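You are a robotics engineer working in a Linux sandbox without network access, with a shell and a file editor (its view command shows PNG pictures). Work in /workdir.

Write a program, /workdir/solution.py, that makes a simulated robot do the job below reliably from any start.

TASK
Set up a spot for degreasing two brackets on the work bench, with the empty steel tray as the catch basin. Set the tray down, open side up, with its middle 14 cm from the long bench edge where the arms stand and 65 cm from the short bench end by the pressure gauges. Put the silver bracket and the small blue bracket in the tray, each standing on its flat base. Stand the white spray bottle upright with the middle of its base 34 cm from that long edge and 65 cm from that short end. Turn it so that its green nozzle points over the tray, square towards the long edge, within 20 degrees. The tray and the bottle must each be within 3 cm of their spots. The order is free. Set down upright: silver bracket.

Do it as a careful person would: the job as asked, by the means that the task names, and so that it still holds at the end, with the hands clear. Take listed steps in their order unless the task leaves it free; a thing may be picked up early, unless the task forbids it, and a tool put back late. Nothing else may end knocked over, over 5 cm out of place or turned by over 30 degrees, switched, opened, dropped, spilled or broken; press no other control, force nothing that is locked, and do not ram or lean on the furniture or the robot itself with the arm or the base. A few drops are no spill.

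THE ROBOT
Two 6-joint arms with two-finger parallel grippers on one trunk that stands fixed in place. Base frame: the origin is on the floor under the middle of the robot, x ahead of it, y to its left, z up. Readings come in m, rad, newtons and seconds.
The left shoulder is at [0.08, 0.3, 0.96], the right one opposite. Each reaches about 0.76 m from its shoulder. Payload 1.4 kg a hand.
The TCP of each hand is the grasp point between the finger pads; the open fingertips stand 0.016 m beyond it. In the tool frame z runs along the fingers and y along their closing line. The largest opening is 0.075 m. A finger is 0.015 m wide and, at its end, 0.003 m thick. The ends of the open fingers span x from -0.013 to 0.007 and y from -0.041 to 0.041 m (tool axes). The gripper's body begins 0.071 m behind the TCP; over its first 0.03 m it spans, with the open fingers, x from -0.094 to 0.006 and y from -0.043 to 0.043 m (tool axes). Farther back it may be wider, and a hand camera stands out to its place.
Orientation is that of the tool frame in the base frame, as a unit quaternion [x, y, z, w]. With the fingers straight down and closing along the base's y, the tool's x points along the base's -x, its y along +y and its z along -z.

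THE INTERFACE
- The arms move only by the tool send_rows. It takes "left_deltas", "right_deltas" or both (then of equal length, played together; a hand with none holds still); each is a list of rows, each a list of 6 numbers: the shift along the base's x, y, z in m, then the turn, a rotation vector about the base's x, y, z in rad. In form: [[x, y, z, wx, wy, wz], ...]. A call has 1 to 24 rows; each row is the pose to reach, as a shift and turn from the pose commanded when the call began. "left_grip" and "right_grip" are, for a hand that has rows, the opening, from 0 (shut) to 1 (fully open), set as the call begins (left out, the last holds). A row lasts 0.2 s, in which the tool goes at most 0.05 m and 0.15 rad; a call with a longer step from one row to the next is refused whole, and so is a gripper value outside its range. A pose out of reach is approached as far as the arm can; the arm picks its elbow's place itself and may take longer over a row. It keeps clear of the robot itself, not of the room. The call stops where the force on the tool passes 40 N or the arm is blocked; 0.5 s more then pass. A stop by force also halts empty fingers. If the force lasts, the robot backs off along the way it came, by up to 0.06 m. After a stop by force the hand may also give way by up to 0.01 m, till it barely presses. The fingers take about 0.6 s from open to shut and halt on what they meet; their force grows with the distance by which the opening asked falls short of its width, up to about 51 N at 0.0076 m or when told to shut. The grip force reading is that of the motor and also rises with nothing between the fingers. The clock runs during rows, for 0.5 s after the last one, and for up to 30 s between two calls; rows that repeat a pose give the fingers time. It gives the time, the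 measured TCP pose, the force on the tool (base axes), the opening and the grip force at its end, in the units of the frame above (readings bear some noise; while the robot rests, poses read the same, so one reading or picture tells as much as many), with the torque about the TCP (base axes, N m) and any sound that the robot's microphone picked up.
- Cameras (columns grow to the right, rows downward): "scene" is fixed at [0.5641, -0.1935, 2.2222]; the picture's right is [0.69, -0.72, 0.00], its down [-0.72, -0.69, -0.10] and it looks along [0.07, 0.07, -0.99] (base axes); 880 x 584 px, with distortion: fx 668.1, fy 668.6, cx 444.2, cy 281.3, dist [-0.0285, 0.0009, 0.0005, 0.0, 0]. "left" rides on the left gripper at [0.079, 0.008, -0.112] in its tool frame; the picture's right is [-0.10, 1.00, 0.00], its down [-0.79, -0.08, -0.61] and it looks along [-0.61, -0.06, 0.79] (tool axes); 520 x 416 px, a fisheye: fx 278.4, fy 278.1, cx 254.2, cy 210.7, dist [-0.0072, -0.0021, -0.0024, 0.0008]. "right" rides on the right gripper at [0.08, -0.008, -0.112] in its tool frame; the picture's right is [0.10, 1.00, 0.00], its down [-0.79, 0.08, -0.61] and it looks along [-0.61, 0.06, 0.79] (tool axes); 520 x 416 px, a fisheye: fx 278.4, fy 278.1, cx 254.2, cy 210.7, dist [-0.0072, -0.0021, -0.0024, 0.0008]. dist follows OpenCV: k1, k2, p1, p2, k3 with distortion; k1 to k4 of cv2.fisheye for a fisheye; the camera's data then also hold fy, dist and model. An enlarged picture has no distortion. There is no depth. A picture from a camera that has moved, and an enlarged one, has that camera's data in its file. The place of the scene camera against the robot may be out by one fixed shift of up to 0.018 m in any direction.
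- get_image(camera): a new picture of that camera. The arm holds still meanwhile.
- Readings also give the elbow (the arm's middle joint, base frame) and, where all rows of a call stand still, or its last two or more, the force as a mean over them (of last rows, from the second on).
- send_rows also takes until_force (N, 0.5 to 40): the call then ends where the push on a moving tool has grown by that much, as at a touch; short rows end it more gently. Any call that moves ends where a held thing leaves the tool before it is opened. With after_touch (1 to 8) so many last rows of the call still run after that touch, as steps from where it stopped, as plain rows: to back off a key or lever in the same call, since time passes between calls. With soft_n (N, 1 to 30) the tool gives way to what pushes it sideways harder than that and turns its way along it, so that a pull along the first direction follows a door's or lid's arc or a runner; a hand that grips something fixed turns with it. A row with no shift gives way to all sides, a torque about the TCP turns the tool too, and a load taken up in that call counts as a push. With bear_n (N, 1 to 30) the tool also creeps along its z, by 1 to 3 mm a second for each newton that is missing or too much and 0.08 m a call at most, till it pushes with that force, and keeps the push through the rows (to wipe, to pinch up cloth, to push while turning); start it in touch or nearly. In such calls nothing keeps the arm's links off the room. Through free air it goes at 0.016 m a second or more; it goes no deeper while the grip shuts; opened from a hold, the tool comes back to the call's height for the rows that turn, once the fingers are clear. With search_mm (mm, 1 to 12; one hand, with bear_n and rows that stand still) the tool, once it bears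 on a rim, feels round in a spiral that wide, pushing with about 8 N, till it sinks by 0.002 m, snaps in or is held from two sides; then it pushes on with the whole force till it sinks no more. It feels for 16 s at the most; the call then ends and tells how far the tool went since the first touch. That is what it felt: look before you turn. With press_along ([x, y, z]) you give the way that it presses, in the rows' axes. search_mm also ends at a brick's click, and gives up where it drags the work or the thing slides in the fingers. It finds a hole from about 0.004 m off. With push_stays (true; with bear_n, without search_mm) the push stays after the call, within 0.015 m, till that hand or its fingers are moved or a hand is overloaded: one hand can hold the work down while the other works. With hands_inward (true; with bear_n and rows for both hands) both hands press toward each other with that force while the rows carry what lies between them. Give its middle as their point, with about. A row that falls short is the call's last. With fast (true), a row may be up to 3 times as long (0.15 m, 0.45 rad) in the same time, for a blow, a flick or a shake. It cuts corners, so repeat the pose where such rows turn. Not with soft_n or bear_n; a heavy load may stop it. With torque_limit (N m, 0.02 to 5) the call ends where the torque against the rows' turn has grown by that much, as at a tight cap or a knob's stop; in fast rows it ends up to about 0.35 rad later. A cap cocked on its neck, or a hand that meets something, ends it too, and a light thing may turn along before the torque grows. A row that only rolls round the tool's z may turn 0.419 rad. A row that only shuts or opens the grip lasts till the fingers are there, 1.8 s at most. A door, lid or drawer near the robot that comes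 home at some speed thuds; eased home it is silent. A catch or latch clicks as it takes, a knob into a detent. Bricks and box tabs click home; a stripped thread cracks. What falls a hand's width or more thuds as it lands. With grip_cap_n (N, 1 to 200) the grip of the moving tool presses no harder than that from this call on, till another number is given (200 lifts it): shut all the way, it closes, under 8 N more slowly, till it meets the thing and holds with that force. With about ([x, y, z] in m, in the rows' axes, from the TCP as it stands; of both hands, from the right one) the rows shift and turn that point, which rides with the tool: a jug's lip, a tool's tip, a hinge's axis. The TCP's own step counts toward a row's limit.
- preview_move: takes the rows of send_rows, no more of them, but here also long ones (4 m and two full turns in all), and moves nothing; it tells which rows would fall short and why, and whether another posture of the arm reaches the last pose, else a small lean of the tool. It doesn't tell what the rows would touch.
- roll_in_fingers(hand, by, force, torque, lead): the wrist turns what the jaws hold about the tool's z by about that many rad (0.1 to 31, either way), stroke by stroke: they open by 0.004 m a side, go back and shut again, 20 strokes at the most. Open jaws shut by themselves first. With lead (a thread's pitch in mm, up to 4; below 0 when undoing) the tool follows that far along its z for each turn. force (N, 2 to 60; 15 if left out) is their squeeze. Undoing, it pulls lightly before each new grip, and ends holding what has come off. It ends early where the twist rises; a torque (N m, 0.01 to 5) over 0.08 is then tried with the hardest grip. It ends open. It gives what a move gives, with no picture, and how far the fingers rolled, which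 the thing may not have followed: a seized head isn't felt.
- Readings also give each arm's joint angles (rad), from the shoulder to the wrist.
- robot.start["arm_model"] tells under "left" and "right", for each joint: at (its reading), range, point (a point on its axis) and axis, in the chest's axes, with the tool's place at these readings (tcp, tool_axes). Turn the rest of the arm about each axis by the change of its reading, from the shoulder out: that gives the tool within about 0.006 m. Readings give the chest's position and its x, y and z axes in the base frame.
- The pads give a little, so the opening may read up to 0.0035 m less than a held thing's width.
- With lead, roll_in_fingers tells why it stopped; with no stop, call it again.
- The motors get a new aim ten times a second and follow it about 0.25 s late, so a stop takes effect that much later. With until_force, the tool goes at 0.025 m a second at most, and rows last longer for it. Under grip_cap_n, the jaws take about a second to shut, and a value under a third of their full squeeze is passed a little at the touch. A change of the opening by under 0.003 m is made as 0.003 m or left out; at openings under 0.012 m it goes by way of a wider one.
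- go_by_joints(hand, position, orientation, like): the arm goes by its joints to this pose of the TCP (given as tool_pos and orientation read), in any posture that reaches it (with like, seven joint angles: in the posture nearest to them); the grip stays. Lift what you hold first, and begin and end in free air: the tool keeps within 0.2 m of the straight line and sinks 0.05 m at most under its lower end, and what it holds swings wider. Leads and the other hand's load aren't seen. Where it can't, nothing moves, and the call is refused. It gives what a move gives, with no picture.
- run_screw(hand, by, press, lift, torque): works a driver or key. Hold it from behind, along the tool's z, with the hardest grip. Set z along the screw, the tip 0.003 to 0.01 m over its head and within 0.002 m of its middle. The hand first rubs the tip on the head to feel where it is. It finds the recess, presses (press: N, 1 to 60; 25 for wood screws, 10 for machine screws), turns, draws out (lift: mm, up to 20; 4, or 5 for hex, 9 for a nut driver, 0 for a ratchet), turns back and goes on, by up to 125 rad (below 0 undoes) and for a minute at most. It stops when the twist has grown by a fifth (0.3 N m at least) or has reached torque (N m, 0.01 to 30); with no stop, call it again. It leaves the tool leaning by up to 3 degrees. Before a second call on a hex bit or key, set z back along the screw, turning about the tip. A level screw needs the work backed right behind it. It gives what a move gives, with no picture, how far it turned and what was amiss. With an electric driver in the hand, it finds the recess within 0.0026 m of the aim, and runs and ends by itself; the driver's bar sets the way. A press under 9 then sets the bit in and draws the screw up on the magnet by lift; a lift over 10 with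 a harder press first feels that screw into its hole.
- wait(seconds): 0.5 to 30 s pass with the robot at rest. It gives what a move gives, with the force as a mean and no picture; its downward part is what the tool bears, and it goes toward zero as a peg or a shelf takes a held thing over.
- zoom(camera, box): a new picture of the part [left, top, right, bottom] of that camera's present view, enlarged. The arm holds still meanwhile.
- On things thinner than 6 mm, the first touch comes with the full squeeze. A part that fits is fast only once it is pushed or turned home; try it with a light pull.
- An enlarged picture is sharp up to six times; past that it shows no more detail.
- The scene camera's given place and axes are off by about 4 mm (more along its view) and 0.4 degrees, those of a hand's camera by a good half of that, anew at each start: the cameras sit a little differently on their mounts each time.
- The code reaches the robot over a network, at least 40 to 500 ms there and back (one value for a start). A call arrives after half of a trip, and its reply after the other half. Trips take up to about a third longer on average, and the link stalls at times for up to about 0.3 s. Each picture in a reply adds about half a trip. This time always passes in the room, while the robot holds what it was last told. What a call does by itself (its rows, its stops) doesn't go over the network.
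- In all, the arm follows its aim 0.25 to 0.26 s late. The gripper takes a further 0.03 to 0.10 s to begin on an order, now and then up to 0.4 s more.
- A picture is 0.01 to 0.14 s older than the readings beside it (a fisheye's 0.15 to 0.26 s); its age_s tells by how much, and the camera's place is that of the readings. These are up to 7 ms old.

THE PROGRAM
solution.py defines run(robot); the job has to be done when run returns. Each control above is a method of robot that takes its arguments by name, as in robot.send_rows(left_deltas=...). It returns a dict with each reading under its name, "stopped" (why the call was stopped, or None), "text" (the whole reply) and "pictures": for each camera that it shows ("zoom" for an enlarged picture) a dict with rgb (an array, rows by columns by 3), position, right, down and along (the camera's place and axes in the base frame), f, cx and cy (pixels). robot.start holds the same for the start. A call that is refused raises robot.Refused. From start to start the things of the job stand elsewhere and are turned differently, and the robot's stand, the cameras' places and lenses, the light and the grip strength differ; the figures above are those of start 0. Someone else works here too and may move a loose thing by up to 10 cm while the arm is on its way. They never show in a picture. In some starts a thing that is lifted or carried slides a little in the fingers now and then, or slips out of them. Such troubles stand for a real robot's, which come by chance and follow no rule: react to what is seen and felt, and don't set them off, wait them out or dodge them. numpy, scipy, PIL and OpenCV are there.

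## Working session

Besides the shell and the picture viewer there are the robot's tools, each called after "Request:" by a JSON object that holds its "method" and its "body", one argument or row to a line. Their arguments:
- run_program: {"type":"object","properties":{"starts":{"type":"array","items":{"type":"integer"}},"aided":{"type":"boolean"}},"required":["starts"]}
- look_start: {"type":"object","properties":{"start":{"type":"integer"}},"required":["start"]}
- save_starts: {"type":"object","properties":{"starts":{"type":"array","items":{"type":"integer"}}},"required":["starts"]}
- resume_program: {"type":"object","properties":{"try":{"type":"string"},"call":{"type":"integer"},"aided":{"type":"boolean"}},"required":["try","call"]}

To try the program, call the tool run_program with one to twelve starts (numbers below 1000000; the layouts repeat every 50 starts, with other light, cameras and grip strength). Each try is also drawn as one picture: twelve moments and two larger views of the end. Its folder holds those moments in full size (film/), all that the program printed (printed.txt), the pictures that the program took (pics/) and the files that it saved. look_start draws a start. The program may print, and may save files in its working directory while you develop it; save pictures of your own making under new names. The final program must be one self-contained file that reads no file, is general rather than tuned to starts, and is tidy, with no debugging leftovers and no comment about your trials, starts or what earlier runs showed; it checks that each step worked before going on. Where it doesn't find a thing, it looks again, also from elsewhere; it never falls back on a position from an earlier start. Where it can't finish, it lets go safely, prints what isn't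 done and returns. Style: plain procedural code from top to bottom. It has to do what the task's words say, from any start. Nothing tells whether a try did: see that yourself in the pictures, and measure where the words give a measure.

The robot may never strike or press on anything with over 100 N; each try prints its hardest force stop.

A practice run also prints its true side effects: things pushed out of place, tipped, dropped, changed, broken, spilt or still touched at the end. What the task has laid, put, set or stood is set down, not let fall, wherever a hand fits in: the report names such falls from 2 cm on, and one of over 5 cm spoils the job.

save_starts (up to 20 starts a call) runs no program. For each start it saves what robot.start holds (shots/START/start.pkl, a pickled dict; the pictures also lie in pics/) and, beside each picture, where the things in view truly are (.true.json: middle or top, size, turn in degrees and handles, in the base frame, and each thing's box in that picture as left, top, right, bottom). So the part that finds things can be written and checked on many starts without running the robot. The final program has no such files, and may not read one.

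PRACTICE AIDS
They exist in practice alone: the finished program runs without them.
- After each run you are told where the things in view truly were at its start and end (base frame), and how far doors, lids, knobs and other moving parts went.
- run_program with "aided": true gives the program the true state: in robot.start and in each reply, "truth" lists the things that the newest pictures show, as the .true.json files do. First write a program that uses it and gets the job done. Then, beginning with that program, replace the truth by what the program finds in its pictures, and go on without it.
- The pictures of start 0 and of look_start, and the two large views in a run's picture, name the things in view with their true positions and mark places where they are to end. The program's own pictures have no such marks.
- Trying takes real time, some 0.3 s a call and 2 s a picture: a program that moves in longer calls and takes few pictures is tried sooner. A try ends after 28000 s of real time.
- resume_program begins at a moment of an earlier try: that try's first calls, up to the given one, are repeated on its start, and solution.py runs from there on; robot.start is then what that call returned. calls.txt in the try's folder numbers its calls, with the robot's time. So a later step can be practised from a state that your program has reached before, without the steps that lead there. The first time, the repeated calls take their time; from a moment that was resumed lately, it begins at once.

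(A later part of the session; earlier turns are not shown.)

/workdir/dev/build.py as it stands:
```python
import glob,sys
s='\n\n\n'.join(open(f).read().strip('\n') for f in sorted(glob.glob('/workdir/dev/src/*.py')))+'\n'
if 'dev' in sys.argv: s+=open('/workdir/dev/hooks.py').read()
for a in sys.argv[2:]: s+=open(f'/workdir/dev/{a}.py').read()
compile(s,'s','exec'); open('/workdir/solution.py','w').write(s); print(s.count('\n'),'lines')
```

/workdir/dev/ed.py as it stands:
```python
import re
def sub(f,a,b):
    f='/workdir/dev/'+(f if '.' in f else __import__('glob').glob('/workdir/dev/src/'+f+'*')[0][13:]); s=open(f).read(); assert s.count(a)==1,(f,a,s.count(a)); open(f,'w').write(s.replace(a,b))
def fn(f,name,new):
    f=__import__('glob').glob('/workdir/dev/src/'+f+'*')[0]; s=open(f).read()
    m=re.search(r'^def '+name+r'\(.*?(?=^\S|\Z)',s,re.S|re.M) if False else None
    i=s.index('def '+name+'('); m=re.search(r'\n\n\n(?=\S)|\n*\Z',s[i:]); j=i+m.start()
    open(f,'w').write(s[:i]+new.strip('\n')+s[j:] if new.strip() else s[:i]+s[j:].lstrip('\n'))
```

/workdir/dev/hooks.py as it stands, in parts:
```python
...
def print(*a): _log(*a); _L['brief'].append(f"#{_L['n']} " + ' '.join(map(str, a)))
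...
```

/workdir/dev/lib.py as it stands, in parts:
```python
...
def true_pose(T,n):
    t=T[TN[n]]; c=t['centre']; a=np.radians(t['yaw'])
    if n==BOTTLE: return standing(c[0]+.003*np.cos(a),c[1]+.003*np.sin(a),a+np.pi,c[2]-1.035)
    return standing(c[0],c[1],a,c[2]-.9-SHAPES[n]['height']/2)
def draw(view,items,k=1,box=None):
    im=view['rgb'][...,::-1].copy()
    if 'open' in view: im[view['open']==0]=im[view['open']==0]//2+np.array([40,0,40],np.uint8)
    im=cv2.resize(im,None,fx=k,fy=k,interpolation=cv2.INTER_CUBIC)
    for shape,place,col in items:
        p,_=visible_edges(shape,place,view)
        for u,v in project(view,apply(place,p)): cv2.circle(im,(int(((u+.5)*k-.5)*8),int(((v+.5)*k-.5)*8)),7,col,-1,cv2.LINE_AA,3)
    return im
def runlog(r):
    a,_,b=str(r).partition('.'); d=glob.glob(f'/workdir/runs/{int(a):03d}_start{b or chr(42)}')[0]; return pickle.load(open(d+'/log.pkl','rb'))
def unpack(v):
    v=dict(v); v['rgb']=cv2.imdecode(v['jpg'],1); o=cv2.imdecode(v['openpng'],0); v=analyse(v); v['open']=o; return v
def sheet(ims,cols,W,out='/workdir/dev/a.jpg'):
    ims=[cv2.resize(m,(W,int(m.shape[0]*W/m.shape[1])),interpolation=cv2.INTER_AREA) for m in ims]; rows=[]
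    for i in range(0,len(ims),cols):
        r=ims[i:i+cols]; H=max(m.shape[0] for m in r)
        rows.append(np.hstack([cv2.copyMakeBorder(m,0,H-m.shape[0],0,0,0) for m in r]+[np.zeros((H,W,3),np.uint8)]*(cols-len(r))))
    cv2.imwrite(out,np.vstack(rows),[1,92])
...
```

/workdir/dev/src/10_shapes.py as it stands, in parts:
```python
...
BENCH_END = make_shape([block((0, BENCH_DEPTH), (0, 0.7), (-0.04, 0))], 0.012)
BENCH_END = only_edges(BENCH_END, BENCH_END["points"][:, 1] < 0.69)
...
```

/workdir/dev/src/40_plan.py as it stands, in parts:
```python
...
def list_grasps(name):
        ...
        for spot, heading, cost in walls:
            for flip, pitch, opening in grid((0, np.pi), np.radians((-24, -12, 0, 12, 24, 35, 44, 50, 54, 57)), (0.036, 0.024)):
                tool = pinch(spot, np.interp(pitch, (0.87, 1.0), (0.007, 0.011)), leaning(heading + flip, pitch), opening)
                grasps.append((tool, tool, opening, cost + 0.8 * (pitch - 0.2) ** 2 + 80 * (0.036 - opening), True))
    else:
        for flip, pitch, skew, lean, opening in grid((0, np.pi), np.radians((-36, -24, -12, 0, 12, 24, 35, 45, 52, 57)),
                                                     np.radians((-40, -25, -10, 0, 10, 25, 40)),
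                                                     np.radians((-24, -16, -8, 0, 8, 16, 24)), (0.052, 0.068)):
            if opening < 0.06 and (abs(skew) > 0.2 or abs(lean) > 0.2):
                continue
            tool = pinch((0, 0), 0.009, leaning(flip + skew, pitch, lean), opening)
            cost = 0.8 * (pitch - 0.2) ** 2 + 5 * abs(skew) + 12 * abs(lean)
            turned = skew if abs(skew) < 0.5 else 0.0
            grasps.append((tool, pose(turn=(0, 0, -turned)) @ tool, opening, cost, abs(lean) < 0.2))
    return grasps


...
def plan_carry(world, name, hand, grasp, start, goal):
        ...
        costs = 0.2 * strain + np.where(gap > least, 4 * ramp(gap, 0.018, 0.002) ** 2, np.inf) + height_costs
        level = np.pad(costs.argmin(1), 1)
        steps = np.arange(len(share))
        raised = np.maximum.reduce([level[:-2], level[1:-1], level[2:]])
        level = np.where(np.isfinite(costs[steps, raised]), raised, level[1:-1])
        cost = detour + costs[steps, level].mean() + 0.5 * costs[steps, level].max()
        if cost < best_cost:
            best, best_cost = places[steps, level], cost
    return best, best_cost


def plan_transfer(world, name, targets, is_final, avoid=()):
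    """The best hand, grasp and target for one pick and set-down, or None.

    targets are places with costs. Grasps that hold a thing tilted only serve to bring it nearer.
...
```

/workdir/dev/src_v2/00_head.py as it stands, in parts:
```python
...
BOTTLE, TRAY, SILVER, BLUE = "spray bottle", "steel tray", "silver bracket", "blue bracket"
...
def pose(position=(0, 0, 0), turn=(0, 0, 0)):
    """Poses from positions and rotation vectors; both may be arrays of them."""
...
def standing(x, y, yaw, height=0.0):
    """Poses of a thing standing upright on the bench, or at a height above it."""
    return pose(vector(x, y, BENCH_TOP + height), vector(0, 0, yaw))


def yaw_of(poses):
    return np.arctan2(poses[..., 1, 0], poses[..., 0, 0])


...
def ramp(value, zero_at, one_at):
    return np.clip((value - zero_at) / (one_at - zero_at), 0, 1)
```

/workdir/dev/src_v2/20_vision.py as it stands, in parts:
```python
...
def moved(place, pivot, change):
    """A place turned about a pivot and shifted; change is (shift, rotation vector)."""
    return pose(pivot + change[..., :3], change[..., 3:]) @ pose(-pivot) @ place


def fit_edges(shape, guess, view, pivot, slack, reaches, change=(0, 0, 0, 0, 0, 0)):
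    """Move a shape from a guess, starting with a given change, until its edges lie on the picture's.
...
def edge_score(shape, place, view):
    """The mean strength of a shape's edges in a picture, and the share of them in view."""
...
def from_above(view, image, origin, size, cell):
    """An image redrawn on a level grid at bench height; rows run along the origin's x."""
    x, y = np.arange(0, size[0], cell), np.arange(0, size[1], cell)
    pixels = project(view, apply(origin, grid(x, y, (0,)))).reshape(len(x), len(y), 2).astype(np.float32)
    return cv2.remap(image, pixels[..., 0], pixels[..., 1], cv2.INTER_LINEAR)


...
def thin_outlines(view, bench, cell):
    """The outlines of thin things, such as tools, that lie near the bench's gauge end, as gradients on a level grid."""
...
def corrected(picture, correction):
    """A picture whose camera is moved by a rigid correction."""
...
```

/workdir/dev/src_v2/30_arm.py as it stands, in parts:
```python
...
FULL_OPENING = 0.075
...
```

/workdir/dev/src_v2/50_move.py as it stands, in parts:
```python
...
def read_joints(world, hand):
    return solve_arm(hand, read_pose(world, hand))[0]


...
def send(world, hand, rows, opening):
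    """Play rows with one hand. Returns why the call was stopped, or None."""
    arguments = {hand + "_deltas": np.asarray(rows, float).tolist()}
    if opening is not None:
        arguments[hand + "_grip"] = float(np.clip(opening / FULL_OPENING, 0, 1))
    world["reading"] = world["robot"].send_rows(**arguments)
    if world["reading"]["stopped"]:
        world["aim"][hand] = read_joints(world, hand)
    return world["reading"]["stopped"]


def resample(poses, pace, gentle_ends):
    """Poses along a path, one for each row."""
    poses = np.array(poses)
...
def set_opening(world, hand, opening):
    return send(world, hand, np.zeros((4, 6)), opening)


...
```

```bash
cd /workdir/dev; cp -r src src_v3; cat hooks.py; cat lg.sh; python - <<'E'
from ed import *
sub('40','''            if opening < 0.06 and (abs(skew) > 0.2 or abs(lean) > 0.2):
                continue''','''            if (opening < 0.06 and max(abs(skew), abs(lean)) > 0.2) or (abs(skew) > 0.5 and abs(lean) > 0.2):
                continue''')
sub('40','''    return best




def plan_lookouts''','''    return best


def plan_lookouts''')
sub('50','''    world["reading"] = world["robot"].send_rows(**arguments)
    if world["reading"]["stopped"]:
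        world["aim"][hand] = read_joints(world, hand)
    return world["reading"]["stopped"]''','''    try:
        world["reading"] = world["robot"].send_rows(**arguments)
        stopped = world["reading"]["stopped"]
    except world["robot"].Refused as refusal:
        return f"the move was refused ({refusal})"
    if stopped:
        world["aim"][hand] = read_joints(world, hand)
    return stopped''')
E
grep -n "aim" src/50_move.py
```

```text
# ======================= DEV HOOKS =======================
import pickle as _pk, time as _tm, traceback as _tb, builtins as _bi
np.set_printoptions(precision=3, suppress=True, linewidth=200)
_TN = {BOTTLE: 'spray bottle', TRAY: 'steel parts tray', SILVER: 'plain bracket', BLUE: 'small blue bracket'}
_L = {'calls': [], 'fits': [], 'n': 0, 'truth': {}, 'surveys': [], 'text': [], 'brief': []}
def _log(*a): _L['text'].append(' '.join(map(str, a)))
def print(*a): _log(*a); _L['brief'].append(f"#{_L['n']} " + ' '.join(map(str, a)))
def _true(n):
    t = _L['truth'].get(_TN[n])
    if t is None: return None
    c = t['centre']; a = np.radians(t.get('yaw', 0))
    if n == BOTTLE: return standing(c[0]+.003*np.cos(a), c[1]+.003*np.sin(a), a+np.pi, c[2]-1.035)
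    return standing(c[0], c[1], a, c[2]-.9-SHAPES[n]['height']/2)
def _err(n, p):
    t = _true(n)
    if t is None: return ''
    return f"err {((p-t)[:3,3]*1000).round().astype(int)} {np.degrees(wrap(yaw_of(p)-yaw_of(t),SHAPES[n]['period'])):.0f}deg"
class _Proxy:
    def __init__(s, r):
        s._r = r; s.start = r.start; s.Refused = r.Refused
        for t in r.start.get('truth') or []: _L['truth'][t['name']] = t
    def __getattr__(s, k):
        f = getattr(s._r, k)
        def g(**kw):
            r = f(**kw); _L['n'] += 1
            _L['calls'].append((k, kw, {a: b for a, b in r.items() if a != 'pictures'}))
            if k == 'send_rows':
                h = 'left' if 'left_deltas' in kw else 'right'; d = np.array(kw[h+'_deltas'])
                oor = [r[a][-40:] for a in r if 'reach' in a]; snd = [l for l in r['text'].split('\n') if 'sound' in l or 'hear' in l]
                _log(f"      #{_L['n']} t{r['time_s']} {h[0]} n{len(d)} d{(d[-1,:3]*1000).round()} -> {(np.array(r[h+'_tool_pos'])*1000).round()} F{r[h+'_contact_force']} w{r[h+'_gripper_width']}", r['stopped'] or '', oor or '', snd or '')
                if snd: print('SOUND', snd)
            for t in r.get('truth') or []:
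                o = _L['truth'].get(t['name'])
                if o and 'centre' in t and 'tilt' in t and 'spacer' not in t['name'] and (np.linalg.norm(np.subtract(o['centre'], t['centre'])) > .002 or o['tilt'] != t['tilt'] or abs(o['yaw'] - t['yaw']) > 1):
                    _log(f"        TRUE #{_L['n']} {t['name']} {t['centre']} yaw{t['yaw']} tilt{t['tilt']} foot{t['foot_top_z'][0]} moved {(np.subtract(t['centre'], o['centre'])*1000).round()} {t['yaw']-o['yaw']}")
                _L['truth'][t['name']] = t
            return r
        return g
def _pack(view):
    v = {k: view[k] for k in ('position','right','down','along','f','cx','cy','fy','dist','model') if k in view}
    v['jpg'] = cv2.imencode('.jpg', view['rgb'], [1, 97])[1]; v['openpng'] = cv2.imencode('.png', view['open'])[1]
    return v
_search_near = search_near
def search_near(shape, view, guess, *a, **k):
    t0 = _tm.process_time(); r = _search_near(shape, view, guess, *a, **k); p, q = r[:2]
    name = ([n for n in SHAPES if shape is SHAPES[n] or shape is HAND_SHAPES[n] or shape is LYING_SHAPES.get(n)] + [None])[0]
    kind = 'hand' if view.get('model') == 'fisheye' else 'zoom'
    _L['fits'].append(dict(n=_L['n'], kind=kind, name=name, view=_pack(view), guess=guess, args=a, kw=k, place=p, q=q, true=name and _true(name), truth=dict(_L['truth'])))
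    _log(f"    fit{len(_L['fits'])-1} #{_L['n']} {kind} {str(name)[:6]} q{q:.2f} at {p[:3,3]} d{((p-guess)[:3,3]*1000).round().astype(int)} tilt{np.degrees(p[:2,2]).round(1)} {name and _err(name,p)} {_tm.process_time()-t0:.1f}s")
    return r
_plan_next = plan_next
def plan_next(world, undone, *a):
    t0 = _tm.process_time(); p = _plan_next(world, undone, *a)
    _L['surveys'].append({k: v for k, v in world.items() if k not in ('robot', 'reading', 'scene')} | {'places': dict(world['places']), 'moves': dict(world['moves']), 'undone': undone, 'scene': _pack(world['scene']), 'plan': p, 'n': _L['n']})
    if len(_L['surveys']) == 1 and BLUE in world['places'] and 'work bench front' in _L['truth']:
        fx, fy, _ = _L['truth']['work bench front']['top']; print('spot', (1000*((spot_pose(world, TRAY) - world['places'][BLUE] + _true(BLUE))[:2, 3] - (fx+.01, fy-.17))).round())
    if any(n in world['places'] and may_lean(world, n) for n in BRACKETS): print('LEAN', [n[:4] for n in BRACKETS if n in world['places'] and may_lean(world, n)])
    if p is None: print('PLAN none', undone)
    else:
        G = p['grasp']
        print(f"{p['name'][:6]} {p['hand'][0]} {'FIN' if p['final'] else 'rel'} c{p['cost']:.0f} p{-np.degrees(np.arctan2(G[2,0],-G[2,2])):.0f} h{(p['path'][:,2,3].max()-.9)*1000:.0f}")
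        _log(f"PLAN g{grasps_of(world, p['name'])['costs'][p['index']]:.1f} to {p['target'][:2,3]} {np.degrees(yaw_of(p['target'])):.0f} {_tm.process_time()-t0:.1f}s")
    return p
def _aim(w, p):
    n = p['name']; ref = TRAY if n in BRACKETS else BLUE
    if _true(n) is None or ref not in w['places']: return ''
    return (((held_place(w, p) - w['places'][ref]) - (_true(n) - _true(ref)))[:3, 3]*1000).round().astype(int)
def _trace(fn):
    f = globals()[fn]
    def g(*a, **k):
        _log('  ', fn, f"#{_L['n']}")
        if fn == 'take_aim': e0 = _aim(*a)
        r = f(*a, **k)
        if fn == 'take_aim': _log('     AIM', a[1]['name'][:4], e0, '->', _aim(*a))
        if fn == 'calibrate': _log('     misread', np.degrees(a[0]['misread'][a[1]]).round(1), 'bench', a[0]['bench'][:2, 3])
        if fn == 'view_of':
            print('LOOKOUT', a[1])
            if r: _L.setdefault('views', []).append(dict(view=_pack(r), scene=_pack(a[0]['scene']), bench=a[0]['bench'], places=dict(a[0]['places']), truth=dict(_L['truth'])))
        if fn == 'let_go' and a[0]['lift'] < 4 and a[1]['name'] == BOTTLE: print('LIFT', round(a[0]['lift'], 1))
        if fn == 'let_go': _log('     placed', _err(a[1]['name'], goal_anchor(a[0], a[1]['name']) @ a[1]['offset']))
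        return r
    globals()[fn] = g
for _f in ('pick_up', 'carry', 'set_down', 'let_go', 'survey', 'calibrate', 'take_aim', 'allow_for', 'view_of'): _trace(_f)
_run = run
def run(robot):
    try: _run(_Proxy(robot))
    except Exception: print(_tb.format_exc())
    finally:
        if 'work bench front' in _L['truth']:
            fx, fy, _ = _L['truth']['work bench front']['top']; T, B = _true(TRAY), _true(BOTTLE); tl = [_L['truth'][_TN[n]]['tilt'] for n in SHAPES]
            e = [np.hypot(T[0,3]-fx-.01, T[1,3]-fy+.17), np.hypot(B[0,3]-fx-.21, B[1,3]-fy+.17)]; y = np.degrees(wrap(yaw_of(B)-np.pi)); ins = [in_tray({'places': {TRAY: T, n: _true(n)}}, n) for n in BRACKETS]
            print('OK' if max(e) < .03 and abs(y) < 20 and all(ins) and max(tl) < 5 else 'FAIL', f'T{e[0]*1000:.0f} B{e[1]*1000:.0f} {y:.0f}deg', '' if all(ins) else ins, '' if max(tl) < 5 else tl)
        _pk.dump(_L, open('log.pkl', 'wb')); open('log.txt', 'w').write('\n'.join(_L['text'])); _bi.print(' | '.join(_L['brief']))
#!/bin/bash
# lg.sh run.start from to [all]
f=$(printf "/workdir/runs/%03d_start%s/log.txt" ${1%.*} ${1#*.})
awk -v a=$2 -v b=$3 '{ if (match($0,/#[0-9]+/)) n=substr($0,RSTART+1,RLENGTH-1)+0; if (n>=a && n<=b) print }' $f | { [ -n "$4" ] && cat || grep -v "^      #"; } | sed 's/  */ /g; s/\[ /[/g' | cut -c1-170
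41:        world["aim"][hand] = read_joints(world, hand)
67:        aims = solve_arm(hand, leg)[0] + world["misread"][hand]
69:            aims += np.clip(world["aim"][hand] - read_joints(world, hand), -MOST_LEAD, MOST_LEAD)
71:            aims += [lift * jacobian(hand, joints)[2] / STIFFNESS for joints in aims]
72:        aims = np.clip(aims, JOINT_LOW, JOINT_HIGH)
73:        commands = arm_frames(hand, np.vstack([world["aim"][hand], aims]))[2]
77:        world["aim"][hand] = aims[-1]
119:    world["aim"][hand] = read_joints(world, hand)
```

```bash
cd /workdir/dev; python - <<'E'
from ed import *
fn('50','send','''
def send(world, hand, rows, opening, aim):
    """Play rows that lead one hand's joints to an aim. Returns why the call was stopped, or None."""
    arguments = {hand + "_deltas": np.asarray(rows, float).tolist()}
    if opening is not None:
        arguments[hand + "_grip"] = float(np.clip(opening / FULL_OPENING, 0, 1))
    try:
        world["reading"] = world["robot"].send_rows(**arguments)
    except world["robot"].Refused as refusal:
        return f"the move was refused ({refusal})"
    stopped = world["reading"]["stopped"]
    world["aim"][hand] = read_joints(world, hand) if stopped else aim
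    return stopped
''')
sub('50','''        world["aim"][hand] = aims[-1]
        stopped = send(world, hand, rows, opening)''','''        stopped = send(world, hand, rows, opening, aims[-1])''')
sub('50','''send(world, hand, np.zeros((4, 6)), opening)''','''send(world, hand, np.zeros((4, 6)), opening, world["aim"][hand])''')
E
grep -n "send(" src/*.py; python build.py dev
```

```text
src/50_move.py:30:def send(world, hand, rows, opening, aim):
src/50_move.py:76:        stopped = send(world, hand, rows, opening, aims[-1])
src/50_move.py:95:    return send(world, hand, np.zeros((4, 6)), opening, world["aim"][hand])
1696 lines
```

Request:
{"method": "run_program", "body": {
  "starts": [27,28,29,31,32,34,35,36],
  "aided": true
}}

```text
start 27: the program ran to its end; ended at 406 s after 239 calls; force stops 0; side effects: none; picture: runs/021_start27/film.png
truly, at the start (base frame, m): steel parts tray middle [0.686, 0.227, 0.911], turned -90.0 degrees; work bench front top [0.46, -0.03, 0.9], turned -90.0 degrees; plain bracket middle [0.425, 0.189, 0.919], turned -118.0 degrees; parts tray top [0.686, 0.227, 0.903], turned -90.0 degrees; small blue bracket middle [0.509, 0.186, 0.919], turned 40.0 degrees; spray bottle middle [0.558, -0.005, 1.035], turned 50.0 degrees; work bench top [0.85, -0.38, 0.9], turned -90.0 degrees; hose offcut middle [0.575, 0.53, 0.905], turned -90.0 degrees; spray bottle trigger middle [0.535, -0.033, 1.125], turned to -0.0 degrees (shut 0.0, open 20.0)
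truly, at the end (base frame, m): steel parts tray middle [0.474, -0.203, 0.911], turned -90.0 degrees; work bench front top [0.46, -0.03, 0.9], turned -90.0 degrees; plain bracket middle [0.473, -0.247, 0.923], turned 179.0 degrees; parts tray top [0.474, -0.203, 0.903], turned -90.0 degrees; small blue bracket middle [0.472, -0.157, 0.923], turned -31.0 degrees; spray bottle middle [0.669, -0.191, 1.035], turned -1.0 degrees; work bench top [0.85, -0.38, 0.9], turned -90.0 degrees; hose offcut middle [0.575, 0.53, 0.905], turned -90.0 degrees
truly, parts that move: spray bottle trigger turns from 0 (shut) to 20 (open) degrees: -0 at the start, -0 to -0 on the way, -0 at the end; air vent button slides from 0 (shut) to 3 (open) mm: -0 at the start, -0 to -0 on the way, -0 at the end; air start button slides from 0 (shut) to 3 (open) mm: -0 at the start, -0 to -0 on the way, -0 at the end; lift platen slides from 0 (shut) to 100 (open) mm: 100 at the start, 100 to 100 on the way, 100 at the end; pusher slides from 0 (shut) to 112 (open) mm: 0 at the start, 0 to 0 on the way, 0 at the end; clamp jaw slides from 0 (shut) to 58 (open) mm: 0 at the start, 0 to 0 on the way, 0 at the end; lift lever turns from -25 (shut) to 25 (open) degrees: 25 at the start, 25 to 25 on the way, 25 at the end; line gauge needle turns from 0 (shut) to 270 (open) degrees: -0 at the start, -0 to -0 on the way, -0 at the end
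#8 spot [-1.  7.] | #8 spray  r FIN c0 p100 h0 | #41 silver r rel c7 p45 h16 | #91 steel  l FIN c3 p50 h42 | #131 silver r FIN c1 p24 h42 | #139 The silver bracket wasn't set down as planned: the hand camera doesn't show it where it was. | #145 silver r FIN c1 p35 h42 | #195 blue b l FIN c2 p52 h42 | #239 The job is done. | #239 OK T5 B9 -1deg

start 28: the program ran to its end; ended at 375 s after 256 calls; force stops 0; side effects: none; picture: runs/021_start28/film.png
truly, at the start (base frame, m): steel parts tray middle [0.643, 0.259, 0.911], turned -90.0 degrees; work bench front top [0.51, -0.08, 0.9], turned -90.0 degrees; plain bracket middle [0.536, 0.209, 0.919], turned -61.0 degrees; parts tray top [0.643, 0.259, 0.903], turned -90.0 degrees; small blue bracket middle [0.62, 0.126, 0.919], turned 4.0 degrees; spray bottle middle [0.528, -0.022, 1.035], turned 50.0 degrees; work bench top [0.9, -0.43, 0.9], turned -90.0 degrees; hose offcut middle [0.594, 0.48, 0.905], turned -90.0 degrees
truly, at the end (base frame, m): steel parts tray middle [0.518, -0.249, 0.911], turned -105.0 degrees; work bench front top [0.51, -0.08, 0.9], turned -90.0 degrees; plain bracket middle [0.527, -0.203, 0.923], turned -16.0 degrees; parts tray top [0.518, -0.249, 0.903], turned -105.0 degrees; small blue bracket middle [0.503, -0.291, 0.923], turned -15.0 degrees; spray bottle middle [0.715, -0.249, 1.035], turned 2.0 degrees; work bench top [0.9, -0.43, 0.9], turned -90.0 degrees; hose offcut middle [0.594, 0.48, 0.905], turned -90.0 degrees
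truly, parts that move: spray bottle trigger turns from 0 (shut) to 20 (open) degrees: -0 at the start, -0 to -0 on the way, -0 at the end; air vent button slides from 0 (shut) to 3 (open) mm: -0 at the start, -0 to -0 on the way, -0 at the end; air start button slides from 0 (shut) to 3 (open) mm: -0 at the start, -0 to -0 on the way, -0 at the end; lift platen slides from 0 (shut) to 100 (open) mm: 100 at the start, 100 to 100 on the way, 100 at the end; pusher slides from 0 (shut) to 112 (open) mm: 0 at the start, 0 to 0 on the way, 0 at the end; clamp jaw slides from 0 (shut) to 58 (open) mm: 0 at the start, 0 to 0 on the way, 0 at the end; lift lever turns from -25 (shut) to 25 (open) degrees: 25 at the start, 25 to 25 on the way, 25 at the end
#8 spot [-2.  5.] | #8 spray  r FIN c0 p100 h0 | #41 steel  l FIN c14 p50 h75 | #84 blue b l rel c6 p45 h16 | #123 blue b r FIN c1 p24 h42 | #131 The blue bracket wasn't set down as planned: the hand camera doesn't show it where it was. | #137 blue b r FIN c1 p35 h42 | #175 silver l rel c6 p35 h16 | #217 silver r FIN c1 p24 h42 | #256 The job is done. | #256 OK T2 B2 2deg

start 29: the program ran to its end; ended at 255 s after 172 calls; force stops 0; side effects: none; picture: runs/021_start29/film.png
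truly, at the start (base frame, m): steel parts tray middle [0.635, 0.198, 0.911], turned -90.0 degrees; work bench front top [0.46, -0.03, 0.9], turned -90.0 degrees; plain bracket middle [0.521, 0.267, 0.919], turned -145.0 degrees; parts tray top [0.635, 0.198, 0.903], turned -90.0 degrees; small blue bracket middle [0.418, 0.095, 0.919], turned -70.0 degrees; spray bottle middle [0.551, -0.016, 1.035], turned 50.0 degrees; work bench top [0.85, -0.38, 0.9], turned -90.0 degrees; hose offcut middle [0.581, 0.53, 0.905], turned -90.0 degrees; spray bottle trigger middle [0.528, -0.044, 1.125], turned to -0.0 degrees (shut 0.0, open 20.0)
truly, at the end (base frame, m): steel parts tray middle [0.471, -0.202, 0.911], turned -90.0 degrees; work bench front top [0.46, -0.03, 0.9], turned -90.0 degrees; plain bracket middle [0.472, -0.163, 0.923], turned 150.0 degrees; parts tray top [0.471, -0.202, 0.903], turned -90.0 degrees; small blue bracket middle [0.472, -0.246, 0.923], turned -180.0 degrees; spray bottle middle [0.665, -0.187, 1.035], turned 2.0 degrees; work bench top [0.85, -0.38, 0.9], turned -90.0 degrees; hose offcut middle [0.581, 0.53, 0.905], turned -90.0 degrees; spray bottle trigger middle [0.628, -0.188, 1.125], turned to -0.0 degrees (shut 0.0, open 20.0)
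truly, parts that move: spray bottle trigger turns from 0 (shut) to 20 (open) degrees: -0 at the start, -0 to -0 on the way, -0 at the end; air vent button slides from 0 (shut) to 3 (open) mm: -0 at the start, -0 to -0 on the way, -0 at the end; air start button slides from 0 (shut) to 3 (open) mm: -0 at the start, -0 to -0 on the way, -0 at the end; lift platen slides from 0 (shut) to 100 (open) mm: 100 at the start, 100 to 100 on the way, 100 at the end; pusher slides from 0 (shut) to 112 (open) mm: 0 at the start, 0 to 0 on the way, 0 at the end; clamp jaw slides from 0 (shut) to 58 (open) mm: 0 at the start, 0 to 0 on the way, 0 at the end; lift lever turns from -25 (shut) to 25 (open) degrees: 25 at the start, 25 to 25 on the way, 25 at the end
#8 spot [-0.  7.] | #8 spray  r FIN c0 p100 h0 | #39 steel  l FIN c3 p44 h42 | #76 blue b r FIN c3 p45 h42 | #124 silver l FIN c2 p45 h42 | #172 The job is done. | #172 OK T2 B13 2deg

start 31: the program ran to its end; ended at 342 s after 220 calls; force stops 0; side effects: none; picture: runs/021_start31/film.png
truly, at the start (base frame, m): steel parts tray middle [0.744, 0.054, 0.911], turned -90.0 degrees; work bench front top [0.46, -0.23, 0.9], turned -90.0 degrees; plain bracket middle [0.427, 0.026, 0.919], turned 35.0 degrees; parts tray top [0.744, 0.054, 0.903], turned -90.0 degrees; small blue bracket middle [0.396, -0.097, 0.919], turned -40.0 degrees; spray bottle middle [0.512, -0.1, 1.035], turned 50.0 degrees; work bench top [0.85, -0.58, 0.9], turned -90.0 degrees; hose offcut middle [0.596, 0.33, 0.905], turned -90.0 degrees; pusher middle [0.675, 0.463, 0.921], slid to 0.0 (shut 0.0, open 0.112); spray bottle trigger middle [0.489, -0.128, 1.125], turned to -0.0 degrees (shut 0.0, open 20.0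)
truly, at the end (base frame, m): steel parts tray middle [0.472, -0.381, 0.911], turned 90.0 degrees; work bench front top [0.46, -0.23, 0.9], turned -90.0 degrees; plain bracket middle [0.465, -0.427, 0.923], turned -1.0 degrees; parts tray top [0.472, -0.381, 0.903], turned 90.0 degrees; small blue bracket middle [0.471, -0.337, 0.923], turned 0.0 degrees; spray bottle middle [0.669, -0.38, 1.035], turned 1.0 degrees; work bench top [0.85, -0.58, 0.9], turned -90.0 degrees; spray bottle trigger middle [0.633, -0.381, 1.125], turned to -0.0 degrees (shut 0.0, open 20.0); hose offcut middle [0.596, 0.33, 0.905], turned -90.0 degrees
truly, parts that move: pusher slides from 0 (shut) to 112 (open) mm: 0 at the start, 0 to 0 on the way, 0 at the end; spray bottle trigger turns from 0 (shut) to 20 (open) degrees: -0 at the start, -0 to -0 on the way, -0 at the end; air vent button slides from 0 (shut) to 3 (open) mm: -0 at the start, -0 to -0 on the way, -0 at the end; air start button slides from 0 (shut) to 3 (open) mm: -0 at the start, -0 to -0 on the way, -0 at the end; lift platen slides from 0 (shut) to 100 (open) mm: 100 at the start, 100 to 100 on the way, 100 at the end; clamp jaw slides from 0 (shut) to 58 (open) mm: 0 at the start, 0 to 0 on the way, 0 at the end; lift lever turns from -25 (shut) to 25 (open) degrees: 25 at the start, 25 to 25 on the way, 25 at the end
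#14 LOOKOUT right | #22 spot [-0. 19.] | #22 spray  r FIN c0 p100 h0 | #56 steel  l rel c16 p54 h42 | #93 steel  r FIN c2 p24 h16 | #134 silver r FIN c1 p24 h42 | #178 blue b r FIN c1 p24 h42 | #220 The job is done. | #220 OK T19 B20 1deg

start 32: the program ran to its end; ended at 283 s after 176 calls; force stops 0; side effects: none; picture: runs/021_start32/film.png
truly, at the start (base frame, m): steel parts tray middle [0.7, 0.229, 0.911], turned -90.0 degrees; work bench front top [0.51, -0.03, 0.9], turned -90.0 degrees; plain bracket middle [0.436, 0.2, 0.919], turned 156.0 degrees; parts tray top [0.7, 0.229, 0.903], turned -90.0 degrees; small blue bracket middle [0.448, 0.121, 0.919], turned -140.0 degrees; spray bottle middle [0.563, 0.056, 1.035], turned 50.0 degrees; work bench top [0.9, -0.38, 0.9], turned -90.0 degrees; hose offcut middle [0.64, 0.53, 0.905], turned -90.0 degrees
truly, at the end (base frame, m): steel parts tray middle [0.518, -0.204, 0.911], turned -90.0 degrees; work bench front top [0.51, -0.03, 0.9], turned -90.0 degrees; plain bracket middle [0.513, -0.161, 0.923], turned 149.0 degrees; parts tray top [0.518, -0.204, 0.903], turned -90.0 degrees; small blue bracket middle [0.514, -0.252, 0.923], turned 180.0 degrees; spray bottle middle [0.714, -0.2, 1.035], turned 0.0 degrees; work bench top [0.9, -0.38, 0.9], turned -90.0 degrees
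truly, parts that move: air vent button slides from 0 (shut) to 3 (open) mm: -0 at the start, -0 to -0 on the way, -0 at the end; air start button slides from 0 (shut) to 3 (open) mm: -0 at the start, -0 to -0 on the way, -0 at the end; lift platen slides from 0 (shut) to 100 (open) mm: 100 at the start, 100 to 100 on the way, 100 at the end; spray bottle trigger turns from 0 (shut) to 20 (open) degrees: -0 at the start, -0 to -0 on the way, -0 at the end; pusher slides from 0 (shut) to 112 (open) mm: 0 at the start, 0 to 0 on the way, 0 at the end; clamp jaw slides from 0 (shut) to 58 (open) mm: 0 at the start, 0 to 0 on the way, 0 at the end
#8 spot [-3.  3.] | #8 spray  r FIN c0 p100 h0 | #42 steel  l FIN c3 p50 h42 | #83 blue b r FIN c1 p35 h42 | #129 silver l FIN c2 p52 h42 | #176 The job is done. | #176 OK T4 B3 0deg

start 34: the program ran to its end; ended at 291 s after 222 calls; force stops 0; side effects: none; picture: runs/021_start34/film.png
truly, at the start (base frame, m): steel parts tray middle [0.714, 0.028, 0.911], turned -90.0 degrees; work bench front top [0.46, -0.23, 0.9], turned -90.0 degrees; plain bracket middle [0.432, 0.106, 0.919], turned 129.0 degrees; parts tray top [0.714, 0.028, 0.903], turned -90.0 degrees; small blue bracket middle [0.473, -0.002, 0.919], turned -140.0 degrees; spray bottle middle [0.446, -0.209, 1.035], turned 50.0 degrees; work bench top [0.85, -0.58, 0.9], turned -90.0 degrees; spray bottle trigger middle [0.423, -0.237, 1.125], turned to -0.0 degrees (shut 0.0, open 20.0); hose offcut middle [0.587, 0.33, 0.905], turned -90.0 degrees; pusher middle [0.675, 0.463, 0.921], slid to 0.0 (shut 0.0, open 0.112)
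truly, at the end (base frame, m): steel parts tray middle [0.474, -0.403, 0.911], turned -90.0 degrees; work bench front top [0.46, -0.23, 0.9], turned -90.0 degrees; plain bracket middle [0.477, -0.362, 0.923], turned 30.0 degrees; parts tray top [0.474, -0.403, 0.903], turned -90.0 degrees; small blue bracket middle [0.473, -0.448, 0.923], turned -180.0 degrees; spray bottle middle [0.67, -0.398, 1.035], turned 4.0 degrees; work bench top [0.85, -0.58, 0.9], turned -90.0 degrees; spray bottle trigger middle [0.633, -0.401, 1.125], turned to -0.0 degrees (shut 0.0, open 20.0); hose offcut middle [0.587, 0.33, 0.905], turned -90.0 degrees
truly, parts that move: spray bottle trigger turns from 0 (shut) to 20 (open) degrees: -0 at the start, -0 to -0 on the way, -0 at the end; pusher slides from 0 (shut) to 112 (open) mm: 0 at the start, 0 to 0 on the way, 0 at the end; air vent button slides from 0 (shut) to 3 (open) mm: -0 at the start, -0 to -0 on the way, -0 at the end; air start button slides from 0 (shut) to 3 (open) mm: -0 at the start, -0 to -0 on the way, -0 at the end; lift platen slides from 0 (shut) to 100 (open) mm: 100 at the start, 100 to 100 on the way, 100 at the end
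#8 spot [0. 1.] | #8 spray  r FIN c2 p94 h0 | #40 blue b r rel c6 p24 h16 | #91 steel  r FIN c7 p54 h16 | #130 blue b r FIN c1 p24 h42 | #168 silver r FIN c4 p45 h42 | #222 The job is done. | #222 OK T5 B4 4deg

start 35: the program ran to its end; ended at 257 s after 182 calls; force stops 0; side effects: none; picture: runs/021_start35/film.png
truly, at the start (base frame, m): steel parts tray middle [0.568, 0.225, 0.911], turned -90.0 degrees; work bench front top [0.51, -0.08, 0.9], turned -90.0 degrees; plain bracket middle [0.399, 0.114, 0.919], turned 97.0 degrees; parts tray top [0.568, 0.225, 0.903], turned -90.0 degrees; small blue bracket middle [0.518, 0.036, 0.919], turned -145.0 degrees; spray bottle middle [0.627, 0.002, 1.035], turned 50.0 degrees; work bench top [0.9, -0.43, 0.9], turned -90.0 degrees; hose offcut middle [0.603, 0.48, 0.905], turned -90.0 degrees
truly, at the end (base frame, m): steel parts tray middle [0.52, -0.243, 0.911], turned -104.0 degrees; work bench front top [0.51, -0.08, 0.9], turned -90.0 degrees; plain bracket middle [0.53, -0.2, 0.923], turned 16.0 degrees; parts tray top [0.52, -0.243, 0.903], turned -104.0 degrees; small blue bracket middle [0.502, -0.285, 0.923], turned 166.0 degrees; spray bottle middle [0.718, -0.247, 1.035], turned 2.0 degrees; work bench top [0.9, -0.43, 0.9], turned -90.0 degrees; hose offcut middle [0.603, 0.48, 0.905], turned -90.0 degrees
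truly, parts that move: spray bottle trigger turns from 0 (shut) to 20 (open) degrees: -0 at the start, -0 to -0 on the way, -0 at the end; air vent button slides from 0 (shut) to 3 (open) mm: -0 at the start, -0 to -0 on the way, -0 at the end; air start button slides from 0 (shut) to 3 (open) mm: -0 at the start, -0 to -0 on the way, -0 at the end; lift platen slides from 0 (shut) to 100 (open) mm: 100 at the start, 100 to 100 on the way, 100 at the end; pusher slides from 0 (shut) to 112 (open) mm: 0 at the start, 0 to 0 on the way, 0 at the end; clamp jaw slides from 0 (shut) to 58 (open) mm: 0 at the start, 0 to 0 on the way, 0 at the end
#8 spot [0. 6.] | #8 spray  r FIN c0 p100 h0 | #43 steel  l FIN c7 p50 h16 | #86 blue b r FIN c1 p35 h42 | #92 The blue bracket wasn't set down as planned: the hand camera doesn't show it where it was. | #99 blue b r FIN c1 p24 h42 | #137 silver r FIN c2 p45 h42 | #182 The job is done. | #182 OK T7 B3 2deg

start 36: the program ran to its end; ended at 316 s after 234 calls; force stops 0; side effects: none; picture: runs/021_start36/film.png
truly, at the start (base frame, m): steel parts tray middle [0.695, 0.144, 0.911], turned -90.0 degrees; work bench front top [0.61, -0.08, 0.9], turned -90.0 degrees; plain bracket middle [0.612, 0.313, 0.919], turned -149.0 degrees; parts tray top [0.695, 0.144, 0.903], turned -90.0 degrees; small blue bracket middle [0.519, 0.186, 0.919], turned 174.0 degrees; spray bottle middle [0.522, -0.022, 1.035], turned 50.0 degrees; work bench top [1.0, -0.43, 0.9], turned -90.0 degrees; hose offcut middle [0.701, 0.48, 0.905], turned -90.0 degrees
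truly, at the end (base frame, m): steel parts tray middle [0.622, -0.241, 0.911], turned -90.0 degrees; work bench front top [0.61, -0.08, 0.9], turned -90.0 degrees; plain bracket middle [0.618, -0.281, 0.923], turned 179.0 degrees; parts tray top [0.622, -0.241, 0.903], turned -90.0 degrees; small blue bracket middle [0.623, -0.194, 0.923], turned 178.0 degrees; spray bottle middle [0.81, -0.245, 1.035], turned 1.0 degrees; work bench top [1.0, -0.43, 0.9], turned -90.0 degrees
truly, parts that move: spray bottle trigger turns from 0 (shut) to 20 (open) degrees: -0 at the start, -0 to -0 on the way, -0 at the end; air start button slides from 0 (shut) to 3 (open) mm: -0 at the start, -0 to -0 on the way, -0 at the end; air vent button slides from 0 (shut) to 3 (open) mm: -0 at the start, -0 to -0 on the way, -0 at the end; lift platen slides from 0 (shut) to 100 (open) mm: 100 at the start, 100 to 100 on the way, 100 at the end; pusher slides from 0 (shut) to 112 (open) mm: 0 at the start, 0 to 0 on the way, 0 at the end
#8 spot [1. 8.] | #8 spray  r FIN c3 p106 h0 | #41 steel  l rel c10 p50 h42 | #74 steel  r FIN c2 p35 h16 | #106 silver l rel c7 p45 h16 | #148 silver r FIN c1 p35 h42 | #190 blue b r FIN c8 p57 h42 | #234 The job is done. | #234 OK T9 B9 1deg
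```

```bash
cd /workdir/dev; cat lib.py; cat t_end2.py; cat m_end.py; grep -l LOOKOUT /workdir/runs/*/printed.txt | while read f; do echo $f $(grep -o "spot \[[^]]*\]" $f); done
```

```text
import glob
exec(''.join(open(f).read() for f in sorted(glob.glob('/workdir/dev/src/*.py'))))
import pickle, json, time, sys
np.set_printoptions(precision=3,suppress=True,linewidth=220)
TN={BOTTLE:'spray bottle',TRAY:'steel parts tray',SILVER:'plain bracket',BLUE:'small blue bracket'}
def load(i):
    s=pickle.load(open(f'/workdir/shots/{i}/start.pkl','rb')); T={}
    for c in ['left','right','scene']:
        for t in json.load(open(f'/workdir/shots/{i}/pics/000_{c}.true.json'))['things']: T[t['name']]=t
    return s,T
def true_pose(T,n):
    t=T[TN[n]]; c=t['centre']; a=np.radians(t['yaw'])
    if n==BOTTLE: return standing(c[0]+.003*np.cos(a),c[1]+.003*np.sin(a),a+np.pi,c[2]-1.035)
    return standing(c[0],c[1],a,c[2]-.9-SHAPES[n]['height']/2)
def draw(view,items,k=1,box=None):
    im=view['rgb'][...,::-1].copy()
    if 'open' in view: im[view['open']==0]=im[view['open']==0]//2+np.array([40,0,40],np.uint8)
    im=cv2.resize(im,None,fx=k,fy=k,interpolation=cv2.INTER_CUBIC)
    for shape,place,col in items:
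        p,_=visible_edges(shape,place,view)
        for u,v in project(view,apply(place,p)): cv2.circle(im,(int(((u+.5)*k-.5)*8),int(((v+.5)*k-.5)*8)),7,col,-1,cv2.LINE_AA,3)
    return im
def runlog(r):
    a,_,b=str(r).partition('.'); d=glob.glob(f'/workdir/runs/{int(a):03d}_start{b or chr(42)}')[0]; return pickle.load(open(d+'/log.pkl','rb'))
def unpack(v):
    v=dict(v); v['rgb']=cv2.imdecode(v['jpg'],1); o=cv2.imdecode(v['openpng'],0); v=analyse(v); v['open']=o; return v
def sheet(ims,cols,W,out='/workdir/dev/a.jpg'):
    ims=[cv2.resize(m,(W,int(m.shape[0]*W/m.shape[1])),interpolation=cv2.INTER_AREA) for m in ims]; rows=[]
    for i in range(0,len(ims),cols):
        r=ims[i:i+cols]; H=max(m.shape[0] for m in r)
        rows.append(np.hstack([cv2.copyMakeBorder(m,0,H-m.shape[0],0,0,0) for m in r]+[np.zeros((H,W,3),np.uint8)]*(cols-len(r))))
    cv2.imwrite(out,np.vstack(rows),[1,92])
def world_of(L,k):
    w=dict(L['surveys'][k]); w['scene']=unpack(w['scene']); return w
def showmap(w,plan=None):
    im=np.zeros(w['clutter'][0][1].shape+(3,),np.uint8); im[w['clutter'][0][1]<=0]=(120,120,120); im[w['clutter'][1][1]<=0]=(60,60,200)
    top=from_above(w['scene'],w['scene']['rgb'],w['bench']@pose((-.1,-.1,0)),(im.shape[0]*.004-1e-6,im.shape[1]*.004-1e-6),.004)[...,::-1]
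    im=np.where(im>0,im//2+top//2,top); im=cv2.resize(im,None,fx=3,fy=3,interpolation=0)
    def px(p): return ((apply(np.linalg.inv(w['bench']),p)[:,1::-1]/.004+25.5)*3).astype(np.int32)
    for n,p in w['places'].items():
        for part in SHAPES[n]['parts']: cv2.polylines(im,[cv2.convexHull(px(apply(p,part)))],True,(255,0,255))
    if plan: cv2.polylines(im,[px(plan['path'][:,:3,3])],False,(0,0,255))
    return im[:600][::-1,::-1].copy()
from lib import *
def fit_end(view,bench,thick):
    shape=make_shape([block((0,BENCH_DEPTH),(0,0.7),(-thick,0))],0.012)
    shape=only_edges(shape,shape['points'][:,1]<0.69)
    slack=np.array([0.02,0.1,0.015,0.04,0.04,0.04])
    starts=np.random.default_rng(0).normal(size=(60,6))*slack*(0,0.8,0,0.8,0.8,0.8)
    fits=[]
    for st in starts:
        ch=fit_edges(shape,bench,view,view['position'],slack,(20,16,12,8,6,4,3,2,2),st)
        p=moved(bench,view['position'],ch); s,sh=edge_score(shape,p,view); fits.append((s-0.004*((ch/slack)**2).sum(),ch,p))
    fits.sort(key=lambda f:-f[0])
    return shape,fits
def slide(view,scene,bench):
    cell=.002; origin=bench@pose((0.03,0.0,0)); size=(0.8,0.7)
    out=[]
    for v in (view,scene):
        t=from_above(v,np.where(v['open'],1-v['bench'],1).astype(np.float32),origin,size,cell)
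        hidden=from_above(v,v['open'].astype(np.float32),origin,size,cell)<.99
        bulky=cv2.morphologyEx(((t>.3)|hidden).astype(np.uint8),cv2.MORPH_OPEN,np.ones((21,21)))
        near=cv2.dilate(bulky,np.ones((31,31)))
        t=cv2.GaussianBlur(t,(0,0),1.5)
        out.append(np.dstack([cv2.Sobel(t,cv2.CV_32F,dx,1-dx)*(1-near)*w for dx,w in ((0,.5),(1,1))]).astype(np.float32))
    return out
if __name__=='__main__':
  ims=[]
  for r in sys.argv[2:]:
    L=runlog(r); V=L['views'][0]; v=unpack(V['view']); sc=unpack(V['scene']); fx,fy,_=V['truth']['work bench front']['top']
    e=(V['places'][BLUE]-true_pose(V['truth'],BLUE))[:2,3]; true=standing(fx-.13+e[0],fy-.815+e[1],yaw_of(V['bench']))
    t0=time.time(); shape,fits=fit_end(v,V['bench'],float(sys.argv[1])); q,ch,p=fits[0]
    c=corrected(v,V['bench']@np.linalg.inv(p))
    a,b=slide(c,sc,V['bench'])
    n=110; m=cv2.matchTemplate(cv2.copyMakeBorder(b,10,10,n,n,0),a,cv2.TM_CCORR); i,j=np.unravel_index(m.argmax(),m.shape)
    prof=m.max(0); arm=-(c['position']-v['position'])[1]
    sec=np.where(abs(np.arange(2*n+1)-j)>6,prof,0); 
    print(r,round(fits[0][0],2),'true',((true-V['bench'])[1,3]*1000).round(),'arm',round(arm*1000),'corr',(j-n)*2,(i-10)*2,'second',(sec.argmax()-n)*2,round(sec.max()/prof.max(),2),'peak',round(m.max()/np.sqrt((a*a).sum()*(b*b).sum()),2),f'{time.time()-t0:.1f}s')
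    ims.append(draw(v,[(shape,p,(0,0,255))]))
    o=V['bench']@pose((0,-.1,0)); ims.append((from_above(c,c['rgb'],o,(.9,.9),.002)//2+from_above(sc,sc['rgb'],o@pose((0,(j-n)*.002,0)),(.9,.9),.002)//2)[...,::-1].copy())
  sheet(ims,4,360)

def look_around(world):
    view_of(world, "right", apply(world["bench"], grid(np.linspace(-0.03, 1.0, 8), np.linspace(-0.12, 0.45, 6), (0,))))
    park(world, "right")
    raise SystemExit
_run2 = run
def run(robot):
    try: _run2(robot)
    except SystemExit: pass
/workdir/runs/015_start18/printed.txt
/workdir/runs/015_start25/printed.txt
/workdir/runs/015_start30/printed.txt
/workdir/runs/015_start31/printed.txt
/workdir/runs/015_start33/printed.txt
/workdir/runs/015_start36/printed.txt
/workdir/runs/016_start25/printed.txt spot [ 1. -1.]
/workdir/runs/016_start30/printed.txt spot [-2. 16.]
/workdir/runs/016_start33/printed.txt spot [1. 8.]
/workdir/runs/017_start33/printed.txt spot [1. 6.]
/workdir/runs/021_start31/printed.txt spot [-0. 19.]
```

```bash
ls /workdir/runs/021_start31/pics | head -20; grep -ho "spot \[[^]]*\]" /workdir/runs/01[5-9]*/printed.txt /workdir/runs/02*/printed.txt | tr '\n' ' '
```

```text
000_left.json
000_left.png
000_right.json
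000_right.png
000_scene.json
000_scene.png
004_scene.json
004_scene.png
005_scene.json
005_scene.png
006_zoom.json
006_zoom.png
007_zoom.json
007_zoom.png
008_zoom.json
008_zoom.png
010_zoom.json
010_zoom.png
011_zoom.json
011_zoom.png
spot [-0.  6.] spot [1. 5.] spot [ 1. -1.] spot [-2. 16.] spot [1. 8.] spot [1. 2.] spot [-0.  8.] spot [-1.  7.] spot [4. 4.] spot [-4.  6.] spot [-2.  6.] spot [-2.  6.] spot [-1.  7.] spot [1. 6.] spot [-1.  7.] spot [-0.  3.] spot [-2.  9.] spot [1. 5.] spot [-3.  6.] spot [2. 6.] spot [-1.  6.] spot [1. 6.] spot [-1.  2.] spot [ 1. 10.] spot [-2.  4.] spot [-1.  7.] spot [-2.  8.] spot [-1.  2.] spot [ 1. 10.] spot [1. 8.] spot [-2.  8.] spot [-1.  7.] spot [-2.  5.] spot [-0.  7.] spot [-0. 19.] spot [-3.  3.] spot [0. 1.] spot [0. 6.] spot [1. 8.] 
```

```bash
cd /workdir/dev; cat > t_end3.py <<'E'
from lib import *
def parts(view,scene,bench):
    slack, eye = np.array([0.02, 0.1, 0.015, 0.04, 0.04, 0.04]), view["position"]
    best, best_quality = None, 0.68
    for start in np.random.default_rng(0).normal(size=(80, 6)) * slack * (0, 0.8, 0, 0.8, 0.8, 0.8):
        change = fit_edges(BENCH_END, bench, view, eye, slack, (20, 16, 12, 8, 6, 4, 3, 2, 2), start)
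        strength, shown = edge_score(BENCH_END, moved(bench, eye, change), view)
        quality = strength * ramp(shown, 0.2, 0.4) - 0.004 * ((change / slack) ** 2).sum()
        if quality > best_quality:
            best, best_quality,bc = moved(bench, eye, change), quality,change
    placed, cell = corrected(view, bench @ np.linalg.inv(best)), 0.002
    wide = np.pad(thin_outlines(scene, bench, cell), ((10, 10), (120, 120), (0, 0)))
    match = cv2.matchTemplate(wide, thin_outlines(placed, bench, cell), cv2.TM_CCORR)
    m=match.max(0)
    offsets, by_arm = cell * np.arange(-120, 121), (eye - placed["position"]) @ bench[:3, 1]
    j=(np.maximum(m, 1.0) * np.exp(-0.5 * ((offsets - by_arm) / 0.06) ** 2)).argmax()
    return best,best_quality,bc,placed,offsets[j],by_arm,m[j],(match[:,j].argmax()-10)*2
if __name__=='__main__':
  ims=[]
  for r in sys.argv[1:]:
    L=runlog(r); V=L['views'][0]; v=unpack(V['view']); sc=unpack(V['scene']); fx,fy,_=V['truth']['work bench front']['top']
    e=(V['places'][BLUE]-true_pose(V['truth'],BLUE))[:2,3]; true=standing(fx-.13+e[0],fy-.815+e[1],yaw_of(V['bench']))
    p,q,ch,c,off,arm,pk,dx=parts(v,sc,V['bench'])
    print(r,round(q,2),'true',((true-V['bench'])[1,3]*1000).round(),'arm',round(arm*1000),'corr',round(off*1000),dx,'pk',round(pk,1),'ch',ch,'errs',[((V['places'][n]-true_pose(V['truth'],n))[:2,3]*1000).round() for n in V['places']])
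    ims.append(draw(v,[(BENCH_END,p,(0,0,255))],2))
    o=V['bench']@pose((0,-.1,0)); ims.append((from_above(c,c['rgb'],o,(.9,.9),.001)//2+from_above(sc,sc['rgb'],o@pose((0,off,0)),(.9,.9),.001)//2)[...,::-1].copy())
  sheet(ims[:4],2,760)
E
python t_end3.py 21.31 16.30 16.25 16.33 17.33
```

```text
21.31 0.84 true 16.0 arm 0 corr 30 -2 pk 274.8 ch [-0.004 -0.001 -0.     0.001  0.045  0.025] errs [array([10.,  9.]), array([10., 10.]), array([11., 10.]), array([11.,  9.])]
16.30 0.84 true -12.0 arm -38 corr 0 6 pk 505.6 ch [-0.014 -0.038  0.007  0.024 -0.075 -0.029] errs [array([10., 24.]), array([10., 26.]), array([10., 26.]), array([10., 27.])]
16.25 0.84 true 38.0 arm 30 corr 34 -8 pk 488.7 ch [-0.003  0.03   0.002 -0.059 -0.011  0.014] errs [array([-7., -4.]), array([-8., -4.]), array([-8., -5.]), array([-7., -5.])]
16.33 0.87 true -13.0 arm -23 corr -12 -4 pk 291.7 ch [ 0.001 -0.023  0.003 -0.028  0.003 -0.026] errs [array([-4.,  9.]), array([-5.,  9.]), array([-5., 10.]), array([-4.,  8.])]
17.33 0.87 true -13.0 arm -25 corr -12 -6 pk 312.3 ch [ 0.001 -0.025  0.003 -0.027  0.002 -0.024] errs [array([-4.,  9.]), array([-5.,  9.]), array([-5., 10.]), array([-4.,  8.])]
```

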